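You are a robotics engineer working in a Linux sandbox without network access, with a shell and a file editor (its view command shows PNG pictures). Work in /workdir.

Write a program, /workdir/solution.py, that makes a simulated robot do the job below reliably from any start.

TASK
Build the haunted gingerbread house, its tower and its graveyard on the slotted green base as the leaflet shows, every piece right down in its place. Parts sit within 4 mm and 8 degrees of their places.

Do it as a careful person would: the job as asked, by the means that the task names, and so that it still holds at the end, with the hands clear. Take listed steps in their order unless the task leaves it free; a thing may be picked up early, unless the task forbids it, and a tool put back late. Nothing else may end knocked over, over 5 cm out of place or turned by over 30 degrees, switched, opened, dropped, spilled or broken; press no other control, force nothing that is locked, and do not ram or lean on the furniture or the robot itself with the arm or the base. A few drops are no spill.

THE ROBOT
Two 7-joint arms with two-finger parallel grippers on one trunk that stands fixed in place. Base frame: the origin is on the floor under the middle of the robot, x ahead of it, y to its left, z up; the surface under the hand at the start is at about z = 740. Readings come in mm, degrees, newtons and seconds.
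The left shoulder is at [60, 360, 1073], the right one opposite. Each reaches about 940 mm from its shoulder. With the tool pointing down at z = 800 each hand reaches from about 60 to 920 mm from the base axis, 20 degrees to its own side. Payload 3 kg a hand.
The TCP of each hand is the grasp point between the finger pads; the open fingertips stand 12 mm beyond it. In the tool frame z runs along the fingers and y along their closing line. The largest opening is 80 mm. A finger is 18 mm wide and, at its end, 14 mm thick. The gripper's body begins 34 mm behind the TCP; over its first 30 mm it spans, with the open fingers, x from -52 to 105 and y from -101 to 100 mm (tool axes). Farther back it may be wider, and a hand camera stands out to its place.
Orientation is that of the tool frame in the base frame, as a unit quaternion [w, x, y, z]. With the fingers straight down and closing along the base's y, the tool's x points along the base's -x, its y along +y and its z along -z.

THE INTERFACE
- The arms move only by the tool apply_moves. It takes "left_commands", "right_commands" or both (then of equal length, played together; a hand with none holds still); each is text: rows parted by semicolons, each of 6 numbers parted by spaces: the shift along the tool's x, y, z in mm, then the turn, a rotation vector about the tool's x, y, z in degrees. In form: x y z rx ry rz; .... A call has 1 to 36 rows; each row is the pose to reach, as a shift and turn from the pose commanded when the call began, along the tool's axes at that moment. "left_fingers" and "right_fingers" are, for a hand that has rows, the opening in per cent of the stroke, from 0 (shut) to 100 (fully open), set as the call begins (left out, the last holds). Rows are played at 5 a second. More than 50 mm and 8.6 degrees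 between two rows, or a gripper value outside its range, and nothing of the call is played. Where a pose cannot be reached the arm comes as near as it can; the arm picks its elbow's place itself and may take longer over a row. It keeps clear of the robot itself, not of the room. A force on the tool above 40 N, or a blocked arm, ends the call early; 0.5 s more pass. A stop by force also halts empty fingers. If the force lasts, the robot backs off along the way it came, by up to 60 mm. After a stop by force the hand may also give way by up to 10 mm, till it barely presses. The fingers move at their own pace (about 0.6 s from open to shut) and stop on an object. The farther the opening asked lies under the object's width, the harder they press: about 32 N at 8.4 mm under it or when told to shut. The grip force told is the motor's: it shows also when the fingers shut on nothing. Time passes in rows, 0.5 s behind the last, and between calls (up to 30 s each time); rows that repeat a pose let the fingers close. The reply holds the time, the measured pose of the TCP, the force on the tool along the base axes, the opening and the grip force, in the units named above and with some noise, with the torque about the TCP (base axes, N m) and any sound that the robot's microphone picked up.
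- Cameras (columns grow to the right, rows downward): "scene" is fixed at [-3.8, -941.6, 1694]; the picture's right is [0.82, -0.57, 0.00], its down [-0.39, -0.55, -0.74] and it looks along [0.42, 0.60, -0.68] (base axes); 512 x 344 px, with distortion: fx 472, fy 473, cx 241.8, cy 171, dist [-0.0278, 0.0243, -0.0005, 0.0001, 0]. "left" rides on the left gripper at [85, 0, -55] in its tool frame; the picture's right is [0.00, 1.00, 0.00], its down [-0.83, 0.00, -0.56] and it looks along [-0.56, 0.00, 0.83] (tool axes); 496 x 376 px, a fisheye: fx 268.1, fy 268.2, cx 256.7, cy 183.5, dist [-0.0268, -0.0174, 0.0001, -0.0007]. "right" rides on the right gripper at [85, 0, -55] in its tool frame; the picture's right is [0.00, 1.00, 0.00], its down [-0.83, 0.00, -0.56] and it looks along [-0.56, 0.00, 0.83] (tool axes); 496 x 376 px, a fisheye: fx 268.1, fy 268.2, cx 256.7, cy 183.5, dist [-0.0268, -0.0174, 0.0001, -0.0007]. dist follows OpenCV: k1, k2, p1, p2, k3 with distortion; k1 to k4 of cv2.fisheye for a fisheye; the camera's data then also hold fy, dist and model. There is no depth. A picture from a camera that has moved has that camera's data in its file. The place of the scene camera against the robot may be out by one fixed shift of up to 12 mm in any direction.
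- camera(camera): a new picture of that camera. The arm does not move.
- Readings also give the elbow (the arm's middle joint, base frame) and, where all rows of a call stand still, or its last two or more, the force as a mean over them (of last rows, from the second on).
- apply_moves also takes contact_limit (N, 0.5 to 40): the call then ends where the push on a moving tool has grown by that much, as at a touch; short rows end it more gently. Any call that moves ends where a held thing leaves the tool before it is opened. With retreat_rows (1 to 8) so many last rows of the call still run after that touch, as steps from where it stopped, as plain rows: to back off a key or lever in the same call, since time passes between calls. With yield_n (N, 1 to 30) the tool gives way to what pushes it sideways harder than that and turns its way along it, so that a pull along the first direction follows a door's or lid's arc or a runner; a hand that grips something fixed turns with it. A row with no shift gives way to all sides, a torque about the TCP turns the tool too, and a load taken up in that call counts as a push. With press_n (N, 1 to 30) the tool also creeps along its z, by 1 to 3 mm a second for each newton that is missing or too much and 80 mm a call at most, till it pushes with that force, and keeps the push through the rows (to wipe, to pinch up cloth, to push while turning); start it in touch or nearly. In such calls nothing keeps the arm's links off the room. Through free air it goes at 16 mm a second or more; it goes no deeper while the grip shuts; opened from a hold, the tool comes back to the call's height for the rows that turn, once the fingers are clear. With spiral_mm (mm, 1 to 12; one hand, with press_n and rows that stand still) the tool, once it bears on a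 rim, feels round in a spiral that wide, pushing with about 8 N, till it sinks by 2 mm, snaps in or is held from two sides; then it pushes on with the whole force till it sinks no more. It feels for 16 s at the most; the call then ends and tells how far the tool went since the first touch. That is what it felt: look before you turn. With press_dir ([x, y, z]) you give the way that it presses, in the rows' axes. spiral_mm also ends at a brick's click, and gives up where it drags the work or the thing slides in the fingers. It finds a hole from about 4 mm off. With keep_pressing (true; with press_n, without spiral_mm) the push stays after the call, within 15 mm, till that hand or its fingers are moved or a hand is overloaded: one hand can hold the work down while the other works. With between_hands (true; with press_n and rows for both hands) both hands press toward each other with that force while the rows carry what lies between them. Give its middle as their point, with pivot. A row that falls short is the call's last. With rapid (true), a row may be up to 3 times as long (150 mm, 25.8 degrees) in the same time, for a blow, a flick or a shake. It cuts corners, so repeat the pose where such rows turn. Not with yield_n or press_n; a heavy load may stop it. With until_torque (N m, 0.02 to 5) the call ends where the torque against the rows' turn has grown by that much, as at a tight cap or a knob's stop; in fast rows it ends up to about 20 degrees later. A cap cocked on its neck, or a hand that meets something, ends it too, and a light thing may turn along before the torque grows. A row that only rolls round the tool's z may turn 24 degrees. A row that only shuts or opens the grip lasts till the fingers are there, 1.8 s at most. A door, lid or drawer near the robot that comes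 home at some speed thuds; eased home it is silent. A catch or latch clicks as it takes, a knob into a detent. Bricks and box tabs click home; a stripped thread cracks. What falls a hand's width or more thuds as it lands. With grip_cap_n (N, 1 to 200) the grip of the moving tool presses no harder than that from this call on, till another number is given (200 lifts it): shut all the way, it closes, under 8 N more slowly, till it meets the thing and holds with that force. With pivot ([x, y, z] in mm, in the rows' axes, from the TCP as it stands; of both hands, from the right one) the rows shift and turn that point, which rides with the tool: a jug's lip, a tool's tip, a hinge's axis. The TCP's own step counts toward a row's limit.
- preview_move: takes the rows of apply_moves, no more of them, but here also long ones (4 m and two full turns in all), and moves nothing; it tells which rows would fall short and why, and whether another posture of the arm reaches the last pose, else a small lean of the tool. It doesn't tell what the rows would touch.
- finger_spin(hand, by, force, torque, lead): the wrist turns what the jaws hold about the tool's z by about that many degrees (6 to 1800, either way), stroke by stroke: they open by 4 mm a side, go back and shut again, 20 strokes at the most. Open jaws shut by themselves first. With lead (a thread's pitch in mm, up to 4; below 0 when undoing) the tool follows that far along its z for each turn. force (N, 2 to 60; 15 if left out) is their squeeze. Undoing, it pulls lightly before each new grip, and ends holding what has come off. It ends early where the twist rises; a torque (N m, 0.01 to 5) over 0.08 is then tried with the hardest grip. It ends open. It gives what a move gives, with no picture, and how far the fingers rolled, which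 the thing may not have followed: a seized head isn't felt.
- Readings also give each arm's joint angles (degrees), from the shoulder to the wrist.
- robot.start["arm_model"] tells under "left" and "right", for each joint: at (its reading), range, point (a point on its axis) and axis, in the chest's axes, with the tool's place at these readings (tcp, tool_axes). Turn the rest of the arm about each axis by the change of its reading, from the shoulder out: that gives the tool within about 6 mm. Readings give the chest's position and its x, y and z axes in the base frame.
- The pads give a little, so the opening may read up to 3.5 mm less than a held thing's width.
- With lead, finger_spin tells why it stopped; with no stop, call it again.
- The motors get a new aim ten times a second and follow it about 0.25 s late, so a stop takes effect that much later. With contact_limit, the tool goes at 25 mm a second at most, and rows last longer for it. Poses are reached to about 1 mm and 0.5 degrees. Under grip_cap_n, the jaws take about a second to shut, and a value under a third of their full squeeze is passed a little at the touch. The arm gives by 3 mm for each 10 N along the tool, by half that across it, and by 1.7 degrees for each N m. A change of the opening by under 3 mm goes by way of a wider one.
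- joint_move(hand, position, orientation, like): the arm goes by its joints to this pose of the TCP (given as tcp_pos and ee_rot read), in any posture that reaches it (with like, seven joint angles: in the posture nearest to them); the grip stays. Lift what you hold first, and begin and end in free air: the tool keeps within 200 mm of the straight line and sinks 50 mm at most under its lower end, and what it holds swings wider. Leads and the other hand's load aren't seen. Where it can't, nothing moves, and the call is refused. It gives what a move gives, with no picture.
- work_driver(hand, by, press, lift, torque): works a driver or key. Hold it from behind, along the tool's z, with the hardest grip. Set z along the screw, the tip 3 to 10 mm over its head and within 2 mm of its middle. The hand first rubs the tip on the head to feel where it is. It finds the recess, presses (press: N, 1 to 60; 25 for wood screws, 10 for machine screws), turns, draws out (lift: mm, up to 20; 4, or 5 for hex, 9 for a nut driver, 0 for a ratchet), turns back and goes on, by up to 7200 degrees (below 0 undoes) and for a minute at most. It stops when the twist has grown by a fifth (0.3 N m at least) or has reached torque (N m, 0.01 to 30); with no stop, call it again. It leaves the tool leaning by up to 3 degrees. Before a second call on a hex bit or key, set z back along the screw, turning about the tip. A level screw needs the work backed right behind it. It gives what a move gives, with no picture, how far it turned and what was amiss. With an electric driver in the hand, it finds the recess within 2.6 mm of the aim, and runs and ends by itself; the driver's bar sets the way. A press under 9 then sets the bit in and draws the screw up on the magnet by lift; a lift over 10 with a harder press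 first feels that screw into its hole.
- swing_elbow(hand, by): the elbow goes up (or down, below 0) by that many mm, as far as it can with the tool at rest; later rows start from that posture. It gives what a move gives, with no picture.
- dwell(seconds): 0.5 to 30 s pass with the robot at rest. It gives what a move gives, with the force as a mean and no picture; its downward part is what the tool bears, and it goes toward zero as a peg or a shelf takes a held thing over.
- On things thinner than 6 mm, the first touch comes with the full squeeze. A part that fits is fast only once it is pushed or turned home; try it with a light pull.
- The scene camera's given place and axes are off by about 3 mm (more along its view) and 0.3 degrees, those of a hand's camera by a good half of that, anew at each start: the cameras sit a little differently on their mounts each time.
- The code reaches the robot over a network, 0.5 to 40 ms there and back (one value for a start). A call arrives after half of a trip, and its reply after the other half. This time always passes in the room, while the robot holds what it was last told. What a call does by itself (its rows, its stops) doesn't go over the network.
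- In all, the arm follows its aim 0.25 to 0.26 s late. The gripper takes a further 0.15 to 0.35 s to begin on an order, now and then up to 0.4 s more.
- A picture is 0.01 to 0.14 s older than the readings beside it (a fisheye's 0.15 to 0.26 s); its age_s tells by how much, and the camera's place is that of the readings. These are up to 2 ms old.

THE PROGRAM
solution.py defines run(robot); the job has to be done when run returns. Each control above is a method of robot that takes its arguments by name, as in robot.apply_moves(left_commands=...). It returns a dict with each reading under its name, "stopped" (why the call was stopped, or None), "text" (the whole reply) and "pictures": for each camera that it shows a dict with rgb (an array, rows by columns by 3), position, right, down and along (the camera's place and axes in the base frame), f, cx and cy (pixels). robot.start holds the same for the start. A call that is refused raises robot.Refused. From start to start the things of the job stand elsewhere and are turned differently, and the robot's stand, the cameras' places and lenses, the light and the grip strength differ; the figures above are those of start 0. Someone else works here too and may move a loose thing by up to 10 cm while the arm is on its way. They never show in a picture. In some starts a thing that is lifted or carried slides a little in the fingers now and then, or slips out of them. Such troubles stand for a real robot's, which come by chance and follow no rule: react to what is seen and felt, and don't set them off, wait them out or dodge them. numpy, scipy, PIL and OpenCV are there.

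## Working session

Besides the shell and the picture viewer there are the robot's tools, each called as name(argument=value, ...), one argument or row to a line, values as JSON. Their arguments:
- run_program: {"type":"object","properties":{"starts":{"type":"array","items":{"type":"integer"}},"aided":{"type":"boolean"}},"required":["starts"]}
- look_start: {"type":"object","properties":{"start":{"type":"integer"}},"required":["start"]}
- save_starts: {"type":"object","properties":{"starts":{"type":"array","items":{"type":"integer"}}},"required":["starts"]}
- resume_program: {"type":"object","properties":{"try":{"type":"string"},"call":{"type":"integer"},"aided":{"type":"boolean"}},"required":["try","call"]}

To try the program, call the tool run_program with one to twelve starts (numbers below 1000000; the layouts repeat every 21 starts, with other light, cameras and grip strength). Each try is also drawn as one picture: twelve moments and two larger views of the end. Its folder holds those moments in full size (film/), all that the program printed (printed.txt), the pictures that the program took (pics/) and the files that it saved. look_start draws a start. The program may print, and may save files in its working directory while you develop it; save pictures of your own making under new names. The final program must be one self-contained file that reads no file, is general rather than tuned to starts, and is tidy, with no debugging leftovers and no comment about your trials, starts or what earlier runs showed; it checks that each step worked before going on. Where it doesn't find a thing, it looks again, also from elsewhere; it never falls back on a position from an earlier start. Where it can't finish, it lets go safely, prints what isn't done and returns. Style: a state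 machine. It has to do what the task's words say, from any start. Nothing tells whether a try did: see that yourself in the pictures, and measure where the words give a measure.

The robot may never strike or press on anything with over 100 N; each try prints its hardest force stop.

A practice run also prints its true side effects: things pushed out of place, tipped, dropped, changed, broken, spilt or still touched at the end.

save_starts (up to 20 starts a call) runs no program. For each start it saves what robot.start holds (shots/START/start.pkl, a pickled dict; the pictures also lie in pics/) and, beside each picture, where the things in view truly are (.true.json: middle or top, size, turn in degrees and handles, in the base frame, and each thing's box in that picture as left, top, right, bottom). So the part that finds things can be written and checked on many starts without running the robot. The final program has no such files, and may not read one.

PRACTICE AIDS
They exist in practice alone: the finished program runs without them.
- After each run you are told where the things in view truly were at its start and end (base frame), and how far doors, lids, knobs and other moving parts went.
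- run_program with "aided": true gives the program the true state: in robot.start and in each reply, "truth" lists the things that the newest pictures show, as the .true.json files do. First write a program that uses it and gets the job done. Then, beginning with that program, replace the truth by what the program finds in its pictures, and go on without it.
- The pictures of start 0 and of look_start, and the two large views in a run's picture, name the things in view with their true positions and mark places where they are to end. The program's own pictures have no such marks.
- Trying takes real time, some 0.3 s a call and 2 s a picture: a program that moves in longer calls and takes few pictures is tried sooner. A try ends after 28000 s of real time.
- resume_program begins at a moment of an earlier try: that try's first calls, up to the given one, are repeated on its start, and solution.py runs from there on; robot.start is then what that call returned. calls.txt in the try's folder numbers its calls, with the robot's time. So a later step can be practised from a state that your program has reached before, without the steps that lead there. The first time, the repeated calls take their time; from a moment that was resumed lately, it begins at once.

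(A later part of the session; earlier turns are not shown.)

```bash
cd /workdir/dev; cat src/30_arm.py src/40_world.py
```

```text
# ----------------------------------------------------------------------------------------------
# The robot's body
# ----------------------------------------------------------------------------------------------

HANDS = ("left", "right")
OTHER = {"left": "right", "right": "left"}
STROKE = 80.0
DOWN = turn(y=180)
# The hand's camera in the tool's frame; its axes are the picture's right, down and line of sight.
LENS = pose_of((85, 0, -55), np.array([[0, 1, 0], [-0.8263, 0, -0.5632], [-0.5632, 0, 0.8263]]).T)

# Boxes (x, y, z ranges in the tool's frame): a finger, with y counted from its pad, and the hand.
FINGER = [((-9, 9), (0, 13.4), (-4.5, 12.4)), ((-10, 10), (8, 19.5), (-13, -4.5)), ((-10.5, 10.5), (10, 26), (-34, -13))]
PALM = [((-18, 18), (-96, 96), (-42, -34)), ((-22, 22), (-103, 103), (-78, -40)), ((-30, 30), (-103, 103), (-105, -78)),
        ((-52, -22), (-16, 16), (-82, -43)), ((74, 110), (-14, 14), (-80, -45)), ((28, 76), (-6, 6), (-97, -66)),
        ((-45, 45), (-45, 45), (-200, -100)), ((0, 80), (-80, 0), (-150, -105)), ((-8, 8), (-100, -45), (-122, -105))]
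HAND_BALLS = np.array([(0, 0, -12, 30), (0, -72, -70, 45), (0, -25, -70, 48), (0, 25, -70, 48), (0, 72, -70, 45),
                       (0, -40, -10, 28), (0, 40, -10, 28), (90, 0, -63, 26), (-35, 0, -62, 30), (0, 0, -140, 55),
                       (45, -45, -128, 40)], float)
PAD_Z, APPROACH = 4.0, 40.0
MIRROR = np.array([1, -1, 1])


def gripper_boxes(gap, sweep=0.0):
    """The low and high corners of the gripper's boxes, drawn out backwards by sweep."""
    finger = np.array(FINGER, float) + [[0], [gap / 2], [0]]
    boxes = np.sort(np.concatenate([finger, finger * MIRROR[:, None], PALM]), axis=2)
    return boxes[..., 0] - (0, 0, sweep), boxes[..., 1]


def box_depth(points, boxes):
    """How deep each point lies in the boxes (below zero: outside)."""
    low, high = boxes
    return np.minimum(points[:, None] - low, high - points[:, None]).min(2).max(1)


def box_skin(boxes, spacing, sweep=0.0):
    """Points on the outside of these boxes, drawn out backwards by sweep."""
    low, high = np.array(boxes, float)[..., 0] - (0, 0, sweep), np.array(boxes, float)[..., 1]
    points = np.array([point for a, b in zip(low, high) for point in product(
        *(np.linspace(u, v, 1 + int(np.ceil((v - u) / spacing))) for u, v in zip(a, b)))])
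    return points[box_depth(points, (low, high)) < 0.1]


FINGER_SKIN, PALM_SKIN = box_skin(FINGER, 4.5), box_skin(PALM[:6], 9)
WRIST_SKIN = box_skin(PALM[6:], 20)


@dataclass
class Grasps:
    """All grasps of a kind: the tool's poses in the part's frame by side and number, the part's
    width between the pads and the cost by number."""
    tools: np.ndarray
    widths: np.ndarray
    costs: np.ndarray


@cache
def grasps_of(kind):
    """Each hold of the kind, with the tool leaning about the closing line as far as it can; from the
    side also with the fingertips alone, as a lying part may need."""
    found = []
    leans = range(-135, 136, 15) if kind.sides == ROUND else range(-130, 131, 10)
    for (middle, heading, slant, cost), lean, back in product(kind.holds, leans, (0, 6 if kind.sides == 2 else 4)):
        if back and (abs(lean) < 60 or (kind.sides == 2 and heading == ACROSS)):
            continue
        tool = shift(*middle) @ turn(y=slant) @ turn(z=heading) @ turn(y=lean) @ DOWN @ shift(z=-PAD_Z - back)
        skin = carry(inverse(tool), kind.shape.skin)
        pinched = skin[(np.abs(skin[:, [0, 2]] - (0, PAD_Z)) < 9).all(1), 1]
        width, aside = np.ptp(pinched), (pinched.max() + pinched.min()) / 2
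        if width < STROKE - 4 and box_depth(skin - (0, aside, 0), gripper_boxes(width + 3, APPROACH)).max() < -1:
            found.append((tool @ shift(y=aside), width, cost + 0.4 * back))
    tools, widths, costs = map(np.array, zip(*found))
    return Grasps(np.array([kind.twist(side) @ tools for side in range(kind.sides)]), widths, costs)


class Arm:
    """An arm's kinematics, from the robot's own description. Works on many postures at once."""

    def __init__(self, model, chest):
        self.at = np.array(model["at"], float)
        self.low, self.high = np.array(model["range"], float).T
        self.points = carry(chest, np.array(model["point"], float))
        self.axes = unit(np.array(model["axis"], float)) @ chest[:3, :3].T
        tool_axes = Rotation.from_matrix(np.array(model["tool_axes"], float).T).as_matrix()
        self.tool = chest @ pose_of(model["tcp"], tool_axes)
        self.shoulder = self.points[0]
        self.roll_sign = np.sign(self.axes[6] @ self.tool[:3, 2])
        self.home = self.solve((shift(430, 1.15 * self.shoulder[1], 1060) @ DOWN)[None])[0][0]
        self.trunk = np.array([(*(self.shoulder - (0, 0, drop)), 110) for drop in (0, 150, 300)])

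    def forward(self, joints):
        """The tool's poses, and a point on each joint's axis with that axis."""
        moved = np.tile(np.eye(4), (len(joints), 1, 1))
        points, axes = [], []
        for point, axis, change in zip(self.points, self.axes, np.radians(joints - self.at).T):
            points.append(moved[:, :3, :3] @ point + moved[:, :3, 3])
            axes.append(moved[:, :3, :3] @ axis)
            cross = np.cross(np.eye(3), axis)
            step = np.tile(np.eye(4), (len(joints), 1, 1))
            step[:, :3, :3] += np.sin(change)[:, None, None] * cross + (1 - np.cos(change))[:, None, None] * (cross @ cross)
            step[:, :3, 3] = point - step[:, :3, :3] @ point
            moved = moved @ step
        return moved @ self.tool, np.stack(points, 1), np.stack(axes, 1)

    def step_towards(self, joints, goals, ease):
        """One damped step towards the goals that also eases the elbow up. Returns joints and misses."""
        tools, points, axes = self.forward(joints)
        twist = Rotation.from_matrix(goals[:, :3, :3] @ tools[:, :3, :3].transpose(0, 2, 1)).as_rotvec()
        error = np.hstack([(goals[:, :3, 3] - tools[:, :3, 3]) / 300, twist])
        miss = np.linalg.norm(error, axis=1)
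        error *= np.minimum(1, 0.4 / np.maximum(miss, 1e-9))[:, None]
        rates = np.concatenate([np.cross(axes, tools[:, None, :3, 3] - points) / 300, axes], 2)
        wish = -ease * np.radians(joints) * (0, 0, 1, 0, 0.3, 0, 0)
        stiffness = rates.transpose(0, 2, 1) @ rates + (1e-4 + 0.05 * miss ** 2)[:, None, None] * np.eye(6)
        wanted = error - (wish[:, None] @ rates)[:, 0]
        change = (rates @ np.linalg.solve(stiffness, wanted[..., None]))[..., 0] + wish
        joints = joints + np.degrees(np.clip(change, -0.4, 0.4))
        joints[:, :6] = np.clip(joints[:, :6], self.low[:6] + (4, 4, 4, 24, 4, 6), self.high[:6] - 4)
        return joints, 300 * miss

    def solve(self, goals, joints=None):
        """An elbow-up posture for each goal, near the joints if given, and its strain (inf where the
        goal is out of reach)."""
        if not len(goals):
            return np.zeros((0, 7)), np.zeros(0)
        middle = (self.low[6] + self.high[6]) / 2
        if joints is None:
            reach = goals[:, :3, 3] - 200 * goals[:, :3, 2] - self.shoulder
            joints = np.tile([0.0, 25, 0, 105, 0, 50, 0], (len(goals), 1))
            joints[:, 0] = np.degrees(np.arctan2(reach[:, 1], reach[:, 0])) * np.sign(self.axes[0, 2])
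            off = self.forward(joints)[0][:, :3, :3].transpose(0, 2, 1) @ goals[:, :3, :3]
            joints[:, 6] = self.roll_sign * np.degrees(np.arctan2(off[:, 1, 0] - off[:, 0, 1], off[:, 0, 0] + off[:, 1, 1]))
            for _ in range(14):
                joints, _ = self.step_towards(joints, goals, 0.3)
            joints[:, 6] = (joints[:, 6] - middle + 180) % 360 - 180 + middle
        for _ in range(8):
            joints, miss = self.step_towards(joints, goals, 0.0)
        return joints, np.where(miss < 0.5, self.strain(joints), np.inf)

    def strain(self, joints):
        """A cost for postures near full stretch, near a straight wrist or near a joint's end."""
        room = np.minimum(joints - self.low, self.high - joints)
        cost = (np.maximum(0, 62 - joints[:, 3]) / 20) ** 2 + (np.maximum(0, 22 - joints[:, 5]) / 16) ** 2
        cost += ((np.maximum(0, 30 - room) / 20) ** 2 * (1, 1, 1, 0.3, 1, 0, 1)).sum(1) + (joints[:, 4] / 150) ** 2
        return np.where((room[:, 6] > 7) & (joints[:, 3] > 37), cost, np.inf)

    def balls(self, joints):
        """Balls (x, y, z, radius) that cover the arm, from the upper arm to the wrist."""
        tools, points, _ = self.forward(joints)
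        elbow, wrist = points[:, 3], points[:, 4]
        head = tools[:, :3, 3] - 207 * tools[:, :3, 2]
        chain = [((self.shoulder + elbow) / 2, 80), (elbow, 95), (wrist, 68), (head, 55)]
        chain += [(elbow + share * (wrist - elbow), 72) for share in (0.3, 0.55, 0.8)]
        return np.stack([np.column_stack([middle, np.full(len(tools), radius)]) for middle, radius in chain], 1)

    def all_balls(self, joints):
        """Balls that cover the arm and its hand."""
        hand = np.tile(HAND_BALLS, (len(joints), 1, 1))
        hand[..., :3] = carry(self.forward(joints)[0], HAND_BALLS[:, :3])
        return np.concatenate([self.balls(joints), hand], 1)


def ball_gap(sets, balls):
    """The gap between each set of balls and these balls."""
    return (np.linalg.norm(sets[..., None, :3] - balls[:, :3], axis=-1) - sets[..., None, 3] - balls[:, 3]).min((-1, -2))


# ----------------------------------------------------------------------------------------------
# What is on the table
# ----------------------------------------------------------------------------------------------

@dataclass(eq=False)
class Thing:
    """Something on the table. Its pose is None while it has not been seen, and doubt is how far
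    that pose may be out. A seated part has its tab or peg in a slot or hole; faced is how
    clearly its marks have been seen. What is no part always stands at its level. Misgrips are the
    tool's poses at which it could not be picked up."""
    name: str
    shape: Shape
    kind: Kind = None
    pose: np.ndarray = None
    doubt: float = 0.0
    seated: bool = False
    level: float = None
    faced: float = 0.0
    misgrips: list = field(default_factory=list)

    @property
    def middle(self):
        return carry(self.pose, self.shape.middle)


class World:
    def __init__(self):
        self.base, self.bench = Thing("base", BASE, level=BASE_Z), Thing("bench", BENCH, level=RACK_Z)
        self.leaflet = Thing("leaflet", LEAFLET, doubt=4, level=TABLE_Z)
        self.places = leaflet_places()
        self.racks = [Place(0, name, shift(x, y), "bench") for name, x, y in RACK_SLOTS + RACK_HOLES]
        self.parts = [Thing(place.kind, KINDS[place.kind].shape, KINDS[place.kind]) for place in self.places]

    def seen(self, *but):
        things = [self.base, self.bench, self.leaflet] + self.parts
        return [thing for thing in things if thing.pose is not None and thing not in but]

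    def copy(self):
        things = [self.base, self.bench, self.leaflet] + self.parts
        return deepcopy(self, {id(fixed): fixed for thing in things for fixed in (thing.shape, thing.kind)})

    def open_places(self):
        return [place for place in self.places if place.part is None]

    def spare_parts(self, kind=None):
        """The parts, of this kind if one is named, that are not yet in a place of the leaflet."""
        return [part for part in self.parts
                if kind in (None, part.name) and all(place.part is not part for place in self.places)]

    def fill(self, place, part):
        """Notes that the part stands in this place, where it has been seen but upright and right down."""
        goal = self.goal(place)
        heading = yaw_of(part.pose)
        if part.kind.sides != ROUND and part.kind.peg:
            heading = yaw_of(goal) + 360 / part.kind.sides * round((heading - yaw_of(goal)) * part.kind.sides / 360)
        place.part, part.pose = part, shift(*part.pose[:2, 3], goal[2, 3]) @ turn(z=heading)

    def reopen(self, part):
        for place in self.places:
            if place.part is part:
                place.part = None

    def below(self, place):
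        """The place of the part that bears this one, if a part does."""
        return next((other for other in self.places if other.kind == place.on), None)

    def bears(self, place):
        """Whether a part has been put on or over the part of this place."""
        return any(other.part and (other.on == place.kind or (other.kind == "roof" and place.step < other.step))
                   for other in self.places)

    def ground(self, place):
        """The base or the bench, whichever bears this place."""
        return self.bench if place.on == "bench" else self.base

    def goal(self, place):
        """The pose that the part of this place is to have, as things stand now."""
        below = self.below(place)
        if below is None:
            return self.ground(place).pose @ place.pose
        goal = self.goal(below) @ place.pose
        if below.part is not None:
            goal[:2, 3] = (below.part.pose @ place.pose)[:2, 3]
            if place.on == "roof":
                goal = goal @ turn(z=(yaw_of(below.part.pose) - yaw_of(goal) + 45) % 90 - 45)
        return goal

    def floor(self, points):
        """The height of the table, mat, rack or base under each point."""
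        height = np.full(points.shape[:-1], TABLE_Z)
        for slab in (self.bench, self.base):
            for solid in slab.shape.solids if slab.pose is not None else ():
                local, low, high = carry(inverse(slab.pose), points), solid.corners.min(0), solid.corners.max(0)
                over = ((local[..., :2] > low[:2]) & (local[..., :2] < high[:2])).all(-1)
                height[over] = np.maximum(height[over], slab.pose[2, 3] + high[2])
        return height

    def laid_down(self, shape, poses):
        """The poses moved up or down until the shape touches what is under it."""
        corners, poses = carry(poses, shape.corners), poses.copy()
        poses[..., 2, 3] += (self.floor(corners) - corners[..., 2]).max(-1)
        return poses

    def sockets(self, part):
        """The free slots and holes of the racks and the base in which the part can stand."""
        others = [other.pose[:3, 3] for other in self.seen(part) if other.kind]
        return [place for place in self.racks + self.places
                if place.on in ("base", "bench") and part.kind.fits(KINDS[place.kind].peg)
                and all(np.linalg.norm(other - self.goal(place)[:3, 3]) > 20 for other in others)]

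    def borne_by(self, ground):
        """The parts that are seated on the base, or those on the bench."""
        seated = [part for part in self.seen() if part.seated]
        over = [np.abs(carry(inverse(self.base.pose), part.pose[:3, 3])) < BASE.corners.max(0) for part in seated]
        return [part for part, (x, y, _) in zip(seated, over) if (x and y) == (ground is self.base)]

    def put_ground(self, ground, pose):
        """Gives the base or the bench a new pose; what is seated on it goes along."""
        for part in self.borne_by(ground):
            part.pose = pose @ inverse(ground.pose) @ part.pose
        ground.pose = pose


@lru_cache(maxsize=64)
def heights_of(shape, pose_bytes, doubt):
    """The shape's top as seen from above, on a millimetre grid, and that grid's first corner."""
    pose = np.frombuffer(pose_bytes).reshape(4, 4)
    corners, ceiling = carry(pose, shape.corners)[:, :2], 2000.0
    low, high = np.floor(corners.min(0) - doubt).astype(int), np.ceil(corners.max(0) + doubt).astype(int) + 1
    grid = np.mgrid[low[0]:high[0], low[1]:high[1]].reshape(2, -1).T
    eyes = carry(inverse(pose), np.column_stack([grid, np.full(len(grid), ceiling)]))
    depth = np.min([solid.entry(eyes, -pose[2:3, :3]) for solid in shape.solids], axis=0)
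    heights = np.maximum(ceiling - depth, 0).reshape(high - low).astype(np.float32)
    return cv2.dilate(heights, cv2.getStructuringElement(cv2.MORPH_ELLIPSE, (2 * doubt + 1,) * 2)), low


class Terrain:
    """The heights of the table and of these things on it, to keep the robot clear of them."""
    CORNER, CELLS, MARGINS = np.array([200, -850]), np.array([1050, 1600]), (0, 1, 2, 3, 5, 7, 10, 14, 20)

    def __init__(self, things):
        heights = np.full(self.CELLS, 4 * TABLE_Z, np.int16)
        for thing in things:
            patch, low = heights_of(thing.shape, thing.pose.tobytes(), round(thing.doubt))
            (x, y), (width, depth) = np.clip(low - self.CORNER, 0, self.CELLS - patch.shape), patch.shape
            heights[x:x + width, y:y + depth] = np.maximum(heights[x:x + width, y:y + depth], 4 * patch)
        self.layers = [heights]
        for margin in range(1, self.MARGINS[-1] + 1):
            heights = cv2.dilate(heights, cv2.getStructuringElement(cv2.MORPH_CROSS if margin % 2 else cv2.MORPH_RECT, (3, 3)))
            if margin in self.MARGINS:
                self.layers.append(heights)

    def room(self, points):
        """For each set of points (the last two axes), its distance from the terrain, up to 20 mm."""
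        sets = points.reshape(-1, *points.shape[-2:])
        which, number = np.nonzero(sets[..., 2] < self.layers[0].max() / 4 + self.MARGINS[-1])
        near = sets[which, number]
        x, y = np.clip(np.rint(near[:, :2] - self.CORNER).astype(int), 0, self.CELLS - 1).T
        each, doubtful = np.full(len(near), -np.inf), np.arange(len(near))
        for margin, layer in zip(self.MARGINS[::-1], self.layers[::-1]):
            doubtful = doubtful[each[doubtful] < margin]
            above = near[doubtful, 2] - layer[x[doubtful], y[doubtful]] / 4
            each[doubtful] = np.maximum(each[doubtful], np.minimum(margin, above))
        room = np.full(len(sets), float(self.MARGINS[-1]))
        np.minimum.at(room, which, each)
        return room.reshape(points.shape[:-2])

    def finger_room(self, tools, gaps):
        finger = FINGER_SKIN + np.multiply.outer(np.broadcast_to(gaps, len(tools)) / 2, (0, 1, 0))[:, None]
        return self.room(carry(tools, np.concatenate([finger, finger * MIRROR], 1)))

    def arm_room(self, tools, balls):
        """The room around the hand, less its fingers, and around the arm."""
        under = (balls[:, :, None, :3] + balls[:, :, None, 3:] * UNDERSIDE).reshape(-1, balls.shape[1] * len(UNDERSIDE), 3)
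        return np.min([self.room(carry(tools, PALM_SKIN)) - 3.5, self.room(carry(tools, WRIST_SKIN)) - 7,
                       self.room(under) - 5], axis=0)


UNDERSIDE = np.vstack([[(0, 0, -1)]] + [np.column_stack([circle(np.cos(dip), 10), np.full(10, -np.sin(dip))])
                                        for dip in (0, 0.5, 1)])


# ----------------------------------------------------------------------------------------------
# How to take hold of a part and where to put it
# ----------------------------------------------------------------------------------------------

@dataclass
class Stances:
    """An arm at a part in one pose, for every grasp (by side and number): the tool's pose, the
    posture, and the cost and the fingers' opening for picking the part up and for letting it go."""
    tools: np.ndarray
    joints: np.ndarray
    pick_cost: np.ndarray
    pick_opening: np.ndarray
    put_cost: np.ndarray
    put_opening: np.ndarray


def crowding(room):
    """The cost of having so little room."""
    return np.where(room > 0.4, (np.maximum(0, 7 - room) / 3.5) ** 2, np.inf)


def stances(terrain, arm, grasps, pose, seated):
    tools, sides = (pose @ grasps.tools).reshape(-1, 4, 4), len(grasps.tools)
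    widths = np.tile(grasps.widths, sides)
    lean = angle_between(tools[:, :3, 2], -UP)
    cost = np.where(lean < 86, np.tile(grasps.costs, sides) / 2 + (lean / 55) ** 2, np.inf)
    if not seated:
        slant = np.degrees(np.arcsin(np.abs(tools[:, 2, 1]).clip(0, 1)))
        cost += np.where(slant < 30, (slant / 12) ** 2, np.inf)
    joints, room = np.zeros((len(tools), 7)), np.zeros(len(tools))
    live = np.isfinite(cost)
    joints[live], strain = arm.solve(tools[live])
    cost[live] += np.maximum(strain, arm.solve(shift(z=APPROACH) @ tools[live], joints[live])[1])
    live = np.isfinite(cost)
    balls = arm.balls(joints[live])
    room[live] = np.minimum(terrain.arm_room(tools[live], balls), terrain.arm_room(tools[live] @ shift(z=-APPROACH), balls))
    live &= room > 0
    tables = []
    for slacks in (((18, 0), (11, 0.4), (7, 1.2)), ((10, 0), (6, 0.3), (3.5, 0.8))):
        costs = np.full((len(slacks), len(tools)), np.inf)
        openings = np.minimum(STROKE, widths + np.array(slacks)[:, :1])
        for n, (_, price) in enumerate(slacks):
            rooms = [terrain.finger_room(tools[live] @ shift(z=-back), gaps[live]) + 1.5
                     for back, gaps in ((0, widths), (0, openings[n]), (APPROACH / 2, openings[n]))]
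            tight = np.where(np.min(rooms, axis=0) > 2, np.min(rooms + [room[live]], axis=0), 0)
            costs[n, live] = cost[live] + price + crowding(tight)
        tables += [costs.min(0), openings[costs.argmin(0), np.arange(len(tools))]]
    return Stances(*(table.reshape(sides, -1, *table.shape[1:]) for table in [tools, joints] + tables))
```

```bash
cd /workdir/dev; cat src/45_plan.py src/50_body.py
```

```text
@dataclass
class Leg:
    """One carrying of a part: where it is let go and by how many of its sides it is turned there;
    the hand, the grasp and its width, and the posture and the opening for picking it up."""
    cost: float
    part: Thing
    place: Place
    twist: int
    hand: str
    grasp: np.ndarray
    width: float
    joints: np.ndarray
    opening: float


FACED, WELL_FACED = 0.35, 1.2


def heading_costs(part):
    """The cost of each twist at the part's place, for showing another side than the leaflet does."""
    kind = part.kind
    return (20 if kind.faces == 1 else 3) * (part.faced > FACED) * (np.arange(kind.sides) % (kind.sides // kind.faces) > 0)


# Round patches all over the bench and beside it, each as its middle and two rings of points.
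PATCHES = np.array([(np.vstack([[0, 0], circle(13, 6), circle(26, 12)]) + middle) @ np.eye(2, 3)
                    for middle in product(range(-465, 466, 15), range(-120, 121, 15))])


class Ways:
    """The ways in which a part can be carried from where it is."""
    STOPOVER = 3.0

    def __init__(self, world, arms, part):
        self.world, self.arms, self.part = world, arms, part
        self.terrain, self.grasps = Terrain(world.seen(part)), grasps_of(part.kind)
        self.start = self.at(part.pose, part.seated)
        for here, tool in product(self.start, part.misgrips):
            alike = (np.linalg.norm(here.tools[..., :3, 3] - tool[:3, 3], axis=-1) < 9) & (np.abs(here.tools[..., :3, 1] @ tool[:3, 1]) > 0.9)
            here.pick_cost += 1.5 * (alike & (here.tools[..., :3, 2] @ tool[:3, 2] > 0.9))

    def at(self, pose, seated=True):
        return [stances(self.terrain, self.arms[hand], self.grasps, pose, seated) for hand in HANDS]

    def costs(self, start, end):
        """The cost of each way between two poses: by the twist at the end, hand, side and number."""
        return np.array([[here.pick_cost + np.roll(there.put_cost, -twist, 0) for here, there in zip(start, end)]
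                         for twist in range(self.part.kind.sides)])

    def leg(self, place, end, later):
        """The best leg to this place, given what each twist there costs later."""
        costs = self.costs(self.start, end) + np.reshape(later, (-1, 1, 1, 1))
        twist, hand, side, number = np.unravel_index(costs.argmin(), costs.shape)
        here = self.start[hand]
        return Leg(costs.min(), self.part, place, twist, HANDS[hand], self.grasps.tools[side, number],
                   self.grasps.widths[number], here.joints[side, number], here.pick_opening[side, number])

    def rests(self):
        """Places on level, free patches beside the base where the part can be laid, in each way and heading."""
        world, part = self.world, self.part
        patches = carry(world.bench.pose, PATCHES)
        patches[..., 2] = world.floor(patches) + 20
        middles = patches[:, 0]
        free = (np.ptp(patches[..., 2], axis=1) == 0) & (self.terrain.room(patches) > 19)
        free &= np.linalg.norm(middles - world.base.middle, axis=1) > 190
        nearest = np.min([np.linalg.norm(middles - other.middle, axis=1) for other in world.seen(part)], axis=0)
        merits = np.minimum(nearest, 130) - 0.2 * np.linalg.norm(middles - part.middle, axis=1) - 0.2 * middles[:, 0]
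        for _ in range(2):
            if free.any():
                middle = middles[free][merits[free].argmax()]
                free &= np.linalg.norm(middles - middle, axis=1) > 100
                for tilt, heading in product(part.kind.rests[bool(part.kind.peg):], range(0, 360, 60)):
                    pose = shift(*middle) @ turn(z=heading) @ turn(x=tilt) @ shift(*-part.shape.middle)
                    yield Place(0, part.name, inverse(world.bench.pose) @ world.laid_down(part.shape, pose), "bench", False)

    def by_way_of(self, stops, end, headings):
        """The first legs of the ways on which the part is let go at one of these stops and gripped anew."""
        for stop in stops:
            middle = self.at(self.world.goal(stop), stop.socket)
            onward = self.costs(middle, end).min((1, 2, 3))
            later = [np.min(onward + np.roll(headings, -twist)) for twist in range(len(onward))]
            yield self.leg(stop, middle, np.array(later) + self.STOPOVER + (stop.on == "base") + 2 * (not stop.socket))

    def first_leg(self, place):
        """The first leg of the best way to this place of the leaflet."""
        end, headings = self.at(self.world.goal(place)), heading_costs(self.part)
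        legs = [self.leg(place, end, headings)]
        if max(min(here.pick_cost.min() for here in self.start), min(there.put_cost.min() for there in end)) < np.inf:
            for stops, worth_trying in ((self.world.sockets(self.part), 6), (self.rests(), 10)):
                if min(leg.cost for leg in legs) > worth_trying:
                    legs += self.by_way_of(stops, end, headings)
        return min(legs, key=lambda leg: leg.cost)


def best_leg(world, arms, place):
    """The first leg for filling this place with one of the parts seen; None if there is no way."""
    parts = [part for part in world.spare_parts(place.kind) if part.pose is not None]
    there = [part for part in parts if np.linalg.norm((part.pose - world.goal(place))[:3, 3]) < 25]
    legs = [Ways(world, arms, part).first_leg(place) for part in there or parts]
    return min((leg for leg in legs if leg.cost < np.inf), key=lambda leg: leg.cost, default=None)


def leg_aside(world, arms, part):
    """The leg that puts a part aside where it is handy; None if there is none."""
    ways = Ways(world, arms, part)
    sockets = [socket for socket in world.sockets(part) if socket.on == "bench"]
    for stops in (sockets, ways.rests()):
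        middles = [(stop, ways.at(world.goal(stop), stop.socket)) for stop in stops]
        legs = [ways.leg(stop, middle, min(there.pick_cost.min() for there in middle)) for stop, middle in middles]
        if any(leg.cost < np.inf for leg in legs):
            return min(legs, key=lambda leg: leg.cost)
    return None


def rehearsal(world):
    """Fills the open places of a copy of the world one by one, yielding the copy and the place before each."""
    world = world.copy()
    for place in world.open_places():
        yield world, place
        place.part = world.spare_parts(place.kind)[0]
        place.part.pose, place.part.seated, place.part.doubt = world.goal(place), True, 0


def hardest_place(world, arms, base_pose, enough=np.inf):
    """The highest cost of letting a part go at one of the open places, with the base at this pose, or
    the first such cost that is high enough."""
    world, worst = world.copy(), 0.0
    world.put_ground(world.base, base_pose)
    for part in world.spare_parts():
        part.pose = None
    for later, place in rehearsal(world):
        terrain, grasps = Terrain(later.seen()), grasps_of(KINDS[place.kind])
        worst = max(worst, min(stances(terrain, arm, grasps, later.goal(place), True).put_cost.min() for arm in arms.values()))
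        if worst >= enough:
            break
    return worst


def shut_in(world, arms):
    """The loose parts that will be much harder to pick up in their turn than they are now."""
    def pick_cost(within, part):
        return min(here.pick_cost.min() for here in Ways(within, arms, part).start)

    parts = []
    for later, place in rehearsal(world):
        part = later.spare_parts(place.kind)[0]
        now = world.parts[later.parts.index(part)]
        if part.pose is not None and not part.seated and (cost := pick_cost(later, part)) > 6:
            parts += [now] * bool(cost > pick_cost(world, now) + 4)
    return parts


# ----------------------------------------------------------------------------------------------
# Sliding the base to where the hands can reach all of it
# ----------------------------------------------------------------------------------------------

BASE_RIM = np.unique(BASE.edges["at"][:, :2].round(), axis=0) @ np.eye(2, 3) - 7.5 * UP


def base_path(world, arms):
    """Close poses that lead the base, clear of the racks, to the nearest pose at which the hands reach all
    its places with ease. The path is empty if they reach them where it stands."""
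    start = world.base.pose
    best = min(12, hardest_place(world, arms, start)), []
    if best[0] < 8:
        return []
    terrain = Terrain([world.bench] + world.borne_by(world.bench) + [world.leaflet] * (world.leaflet.pose is not None))
    heading = yaw_of(inverse(world.bench.pose) @ start)
    goals = [world.bench.pose @ shift(0, -nearer, BASE_Z - RACK_Z) @ turn(z=heading + swing)
             for nearer, swing in product((20, 45, 65), range(-40, 41, 8))]
    for goal in sorted(goals, key=lambda goal: np.linalg.norm(carry(goal, BASE_RIM) - carry(start, BASE_RIM), axis=1).max()):
        path = between(start, goal, 5, 1.5)
        if terrain.room(carry(np.array(path), BASE_RIM)).min() >= min(7, terrain.room(carry(start, BASE_RIM))):
            best = min(best, (hardest_place(world, arms, goal, best[0]), path), key=lambda found: found[0])
            if best[0] < 4.5:
                break
    return best[1]


def handle_leg(world, arms, place, path):
    """The leg on which the side wall in this place, gripped low by its ends, draws the base along the path."""
    ways = Ways(world, arms, place.part)
    tools = ways.grasps.tools[0]
    for here in ways.start:
        here.pick_cost += np.where(ways.grasps.widths > 2 * PANEL, tools[:, 2, 3] / 10, np.inf)
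    leg = ways.leg(place, ways.at(path[-1] @ inverse(world.base.pose) @ place.part.pose), (0, np.inf))
    return leg if leg.cost < np.inf else None


def swept_parts(world, path):
    """The loose parts that the base would touch on this path."""
    return [part for part in world.spare_parts() if part.pose is not None and not part.seated
            and Terrain([part]).room(carry(np.array(path), BASE_RIM)).min() < 5]


# ----------------------------------------------------------------------------------------------
# Moving the arms
# ----------------------------------------------------------------------------------------------

class Setback(Exception):
    """A step did not go as meant."""


ROW_SHIFT, ROW_TURN, CALL_ROWS, BERTH = 45.0, 8.0, 36, 42.0
JOINT_WEIGHTS = np.array([1.6, 1.4, 1.0, 1.0, 0.6, 0.6, 0.35])
DETOURS = np.array([(-back, 0, up) for back in (0, 50, 130, 250) for up in (0, 30, 70, 120, 180, 260)][1:], float)


def between(start, goal, step=ROW_SHIFT, swing=ROW_TURN):
    """Poses on the straight way from start to goal, a row apart; the last is the goal."""
    distance, angle = apart(start, goal)
    shares = np.linspace(0, 1, 1 + max(1, int(np.ceil(max(distance / step, angle / swing)))))[1:]
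    spin = rotation_vector(start[:3, :3].T @ goal[:3, :3])
    return [shift(*(share * (goal - start)[:3, 3])) @ start @ turn(*(share * spin)) for share in shares]


def as_rows(start, poses):
    steps = inverse(start) @ np.array(poses)
    rows = np.hstack([steps[:, :3, 3], rotation_vector(steps[:, :3, :3])])
    return "; ".join(" ".join(f"{value:.3f}" for value in row) for row in rows)


class Body:
    """The robot with its newest readings, what each hand holds (a part and its pose in the tool), and
    each hand's drift: the move from where it reads as being to where its camera last showed it to be."""

    def __init__(self, robot, world):
        self.robot, self.world, self.reading = robot, world, robot.start
        chest = pose_of(robot.start["chest position"], np.array(robot.start["chest axes"]).T)
        self.arms = {hand: Arm(robot.start["arm_model"][hand], chest) for hand in HANDS}
        self.loads, self.drifts = {hand: None for hand in HANDS}, {hand: np.eye(4) for hand in HANDS}

    def tool(self, hand):
        w, x, y, z = self.reading[f"{hand}_ee_rot"]
        return self.drifts[hand] @ pose_of(self.reading[f"{hand}_tcp_pos"], Rotation.from_quat([x, y, z, w]).as_matrix())

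    def joints(self, hand):
        return self.arms[hand].solve(self.tool(hand)[None], np.array([self.reading[f"{hand}_joint angles"]]))[0][0]

    def gap(self, hand):
        return self.reading[f"{hand}_finger_gap"]

    def balls(self, hand):
        """Balls that cover this arm, with the berth that the robot gives it, and its load as they stand."""
        balls = self.arms[hand].all_balls(self.joints(hand)[None])[0] + (0, 0, 0, BERTH)
        if self.loads[hand]:
            part, in_tool = self.loads[hand]
            balls = np.vstack([balls, [*carry(self.tool(hand) @ in_tool, part.shape.middle), part.shape.radius]])
        return balls

    def place_loads(self):
        """Notes in the world where the parts in the hands now are."""
        for hand, load in self.loads.items():
            if load:
                load[0].pose = self.tool(hand) @ load[1]

    def terrain(self, *but):
        return Terrain(self.world.seen(*but, *(load[0] for load in self.loads.values() if load)))

    def play(self, hand, poses, opening=None, **options):
        """Takes the tool through these poses. Returns why it was stopped, if it was."""
        poses = list(poses)
        while poses:
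            start = self.tool(hand)
            turns = np.linalg.norm(rotation_vector(start[:3, :3].T @ np.array(poses)[:CALL_ROWS - 1, :3, :3]), axis=1)
            count = max(1, (np.maximum.accumulate(turns) < 150).sum())
            call, poses = between(start, poses[0])[:-1][:1] + poses[:count], poses[count:]
            orders = {f"{hand}_commands": as_rows(start, call), **options}
            if opening is not None:
                orders[f"{hand}_fingers"], opening = float(np.clip(100 * opening / STROKE, 0, 100)), None
            self.reading = self.robot.apply_moves(**orders)
            if self.reading["stopped"]:
                return self.reading["stopped"]
            if apart(self.tool(hand), call[-1])[0] > 25:
                return "the arm fell short"
        return None

    def slide(self, hand, goal, step=ROW_SHIFT, **options):
        """A straight move."""
        return self.play(hand, between(self.tool(hand), goal, step), **options)

    def settle(self, hand, goal, within):
        """Small moves until the tool reads as being at the goal."""
        for _ in range(3):
            distance, angle = apart(self.tool(hand), goal)
            if distance < within and angle < 2 * within:
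                break
            self.slide(hand, goal, 15)

    def fingers(self, hand, opening):
        self.play(hand, [self.tool(hand)], opening)

    def rest(self):
        self.reading = self.robot.dwell(seconds=0.5)

    def room_along(self, hand, postures, terrain, others, gaps):
        """The room around the arm, its load and its hand, with each of these gaps, at each posture."""
        arm = self.arms[hand]
        tools, balls = arm.forward(postures)[0], arm.all_balls(postures)
        rooms = [terrain.arm_room(tools, arm.balls(postures)) + 2, ball_gap(balls, others) - 10,
                 ball_gap(balls[:, -len(HAND_BALLS):], arm.trunk) - 10, *(terrain.finger_room(tools, gap) for gap in gaps)]
        if self.loads[hand]:
            part, in_tool = self.loads[hand]
            rooms.append(terrain.room(carry(tools @ in_tool, part.shape.skin[::2])))
        return np.min(rooms, axis=0)

    def route(self, hand, goal, terrain, gaps):
        """Legs of close postures that lead to the goal posture through free air; None if there are none."""
        arm, others = self.arms[hand], self.balls(OTHER[hand])
        ends = np.array([self.joints(hand), goal])
        end_tools = arm.forward(ends)[0]
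        end_rooms = self.room_along(hand, ends, terrain, others, gaps)
        nodes = [ends, [arm.home, np.r_[arm.home[:6], ends[0, 6]], np.r_[arm.home[:6], ends[1, 6]]]]
        for joints, tool in zip(ends, end_tools):
            postures, strain = arm.solve(np.array([shift(*way) @ tool for way in DETOURS]), np.tile(joints, (len(DETOURS), 1)))
            nodes.append(postures[np.isfinite(strain)])
        nodes = np.concatenate(nodes)

        def is_free(postures):
            away = np.linalg.norm(arm.forward(postures)[0][:, None, :3, 3] - end_tools[:, :3, 3], axis=2)
            wanted = np.minimum(14, (np.minimum(end_rooms, 10) - 1.5 + 0.08 * np.maximum(0, away - 40)).min(1))
            return self.room_along(hand, postures, terrain, others, gaps) >= wanted

        def leg(a, b):
            return np.linspace(nodes[a], nodes[b], 2 + int(np.linalg.norm((nodes[a] - nodes[b]) * JOINT_WEIGHTS) / 1.5))

        nodes = nodes[is_free(nodes) | (np.arange(len(nodes)) < 2)]
        lengths = 8 + np.linalg.norm((nodes[:, None] - nodes) * JOINT_WEIGHTS, axis=2)
        checked = set()
        for _ in range(400):
            before = dijkstra(lengths, indices=1, return_predecessors=True)[1]
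            if before[0] < 0:
                return None
            path = [0]
            while path[-1] != 1:
                path.append(before[path[-1]])
            for a, b in zip(path, path[1:]):
                if (a, b) not in checked and not is_free(leg(a, b)).all():
                    lengths[a, b] = lengths[b, a] = 0
                    break
                checked.add((a, b))
            else:
                return [leg(a, b) for a, b in zip(path, path[1:])]
        return None

    def travel(self, hand, goal, opening=None):
        """Takes the arm to this posture through free air, moving the other arm away if need be."""
        terrain, gaps = self.terrain(), np.unique(np.linspace(self.gap(hand), opening or self.gap(hand), 3).round())
        crowded = ball_gap(self.arms[hand].all_balls(goal[None]), self.balls(OTHER[hand]))[0] < 20
        legs = None if crowded else self.route(hand, goal, terrain, gaps)
        if legs is None and not self.is_parked(OTHER[hand]) and goal is not self.arms[hand].home:
            self.park(OTHER[hand])
            legs = self.route(hand, goal, terrain, gaps)
        if legs is None:
            raise Setback(f"no free way for the {hand} arm")
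        poses = [self.tool(hand)]
        for leg in legs:
            tools = self.arms[hand].forward(leg)[0]
            paces = np.clip(self.room_along(hand, leg, terrain, self.balls(OTHER[hand]), gaps) / 18, 0.4, 1)
            for tool, beyond, pace in zip(tools, tools[1:], paces[1:]):
                distance, angle = apart(poses[-1], beyond)
                if distance > pace * ROW_SHIFT or angle > pace * ROW_TURN:
                    poses += between(poses[-1], tool)
            poses += between(poses[-1], tools[-1]) + [tools[-1]]
        stopped = self.play(hand, poses[1:-1], opening)
        if stopped:
            raise Setback(f"the {hand} arm was stopped on its way: {stopped}")

    def is_parked(self, hand):
        return np.linalg.norm(self.tool(hand)[:3, 3] - self.arms[hand].forward(self.arms[hand].home[None])[0][0, :3, 3]) < 30

    def park(self, hand):
        if not self.is_parked(hand):
            self.travel(hand, self.arms[hand].home)
```

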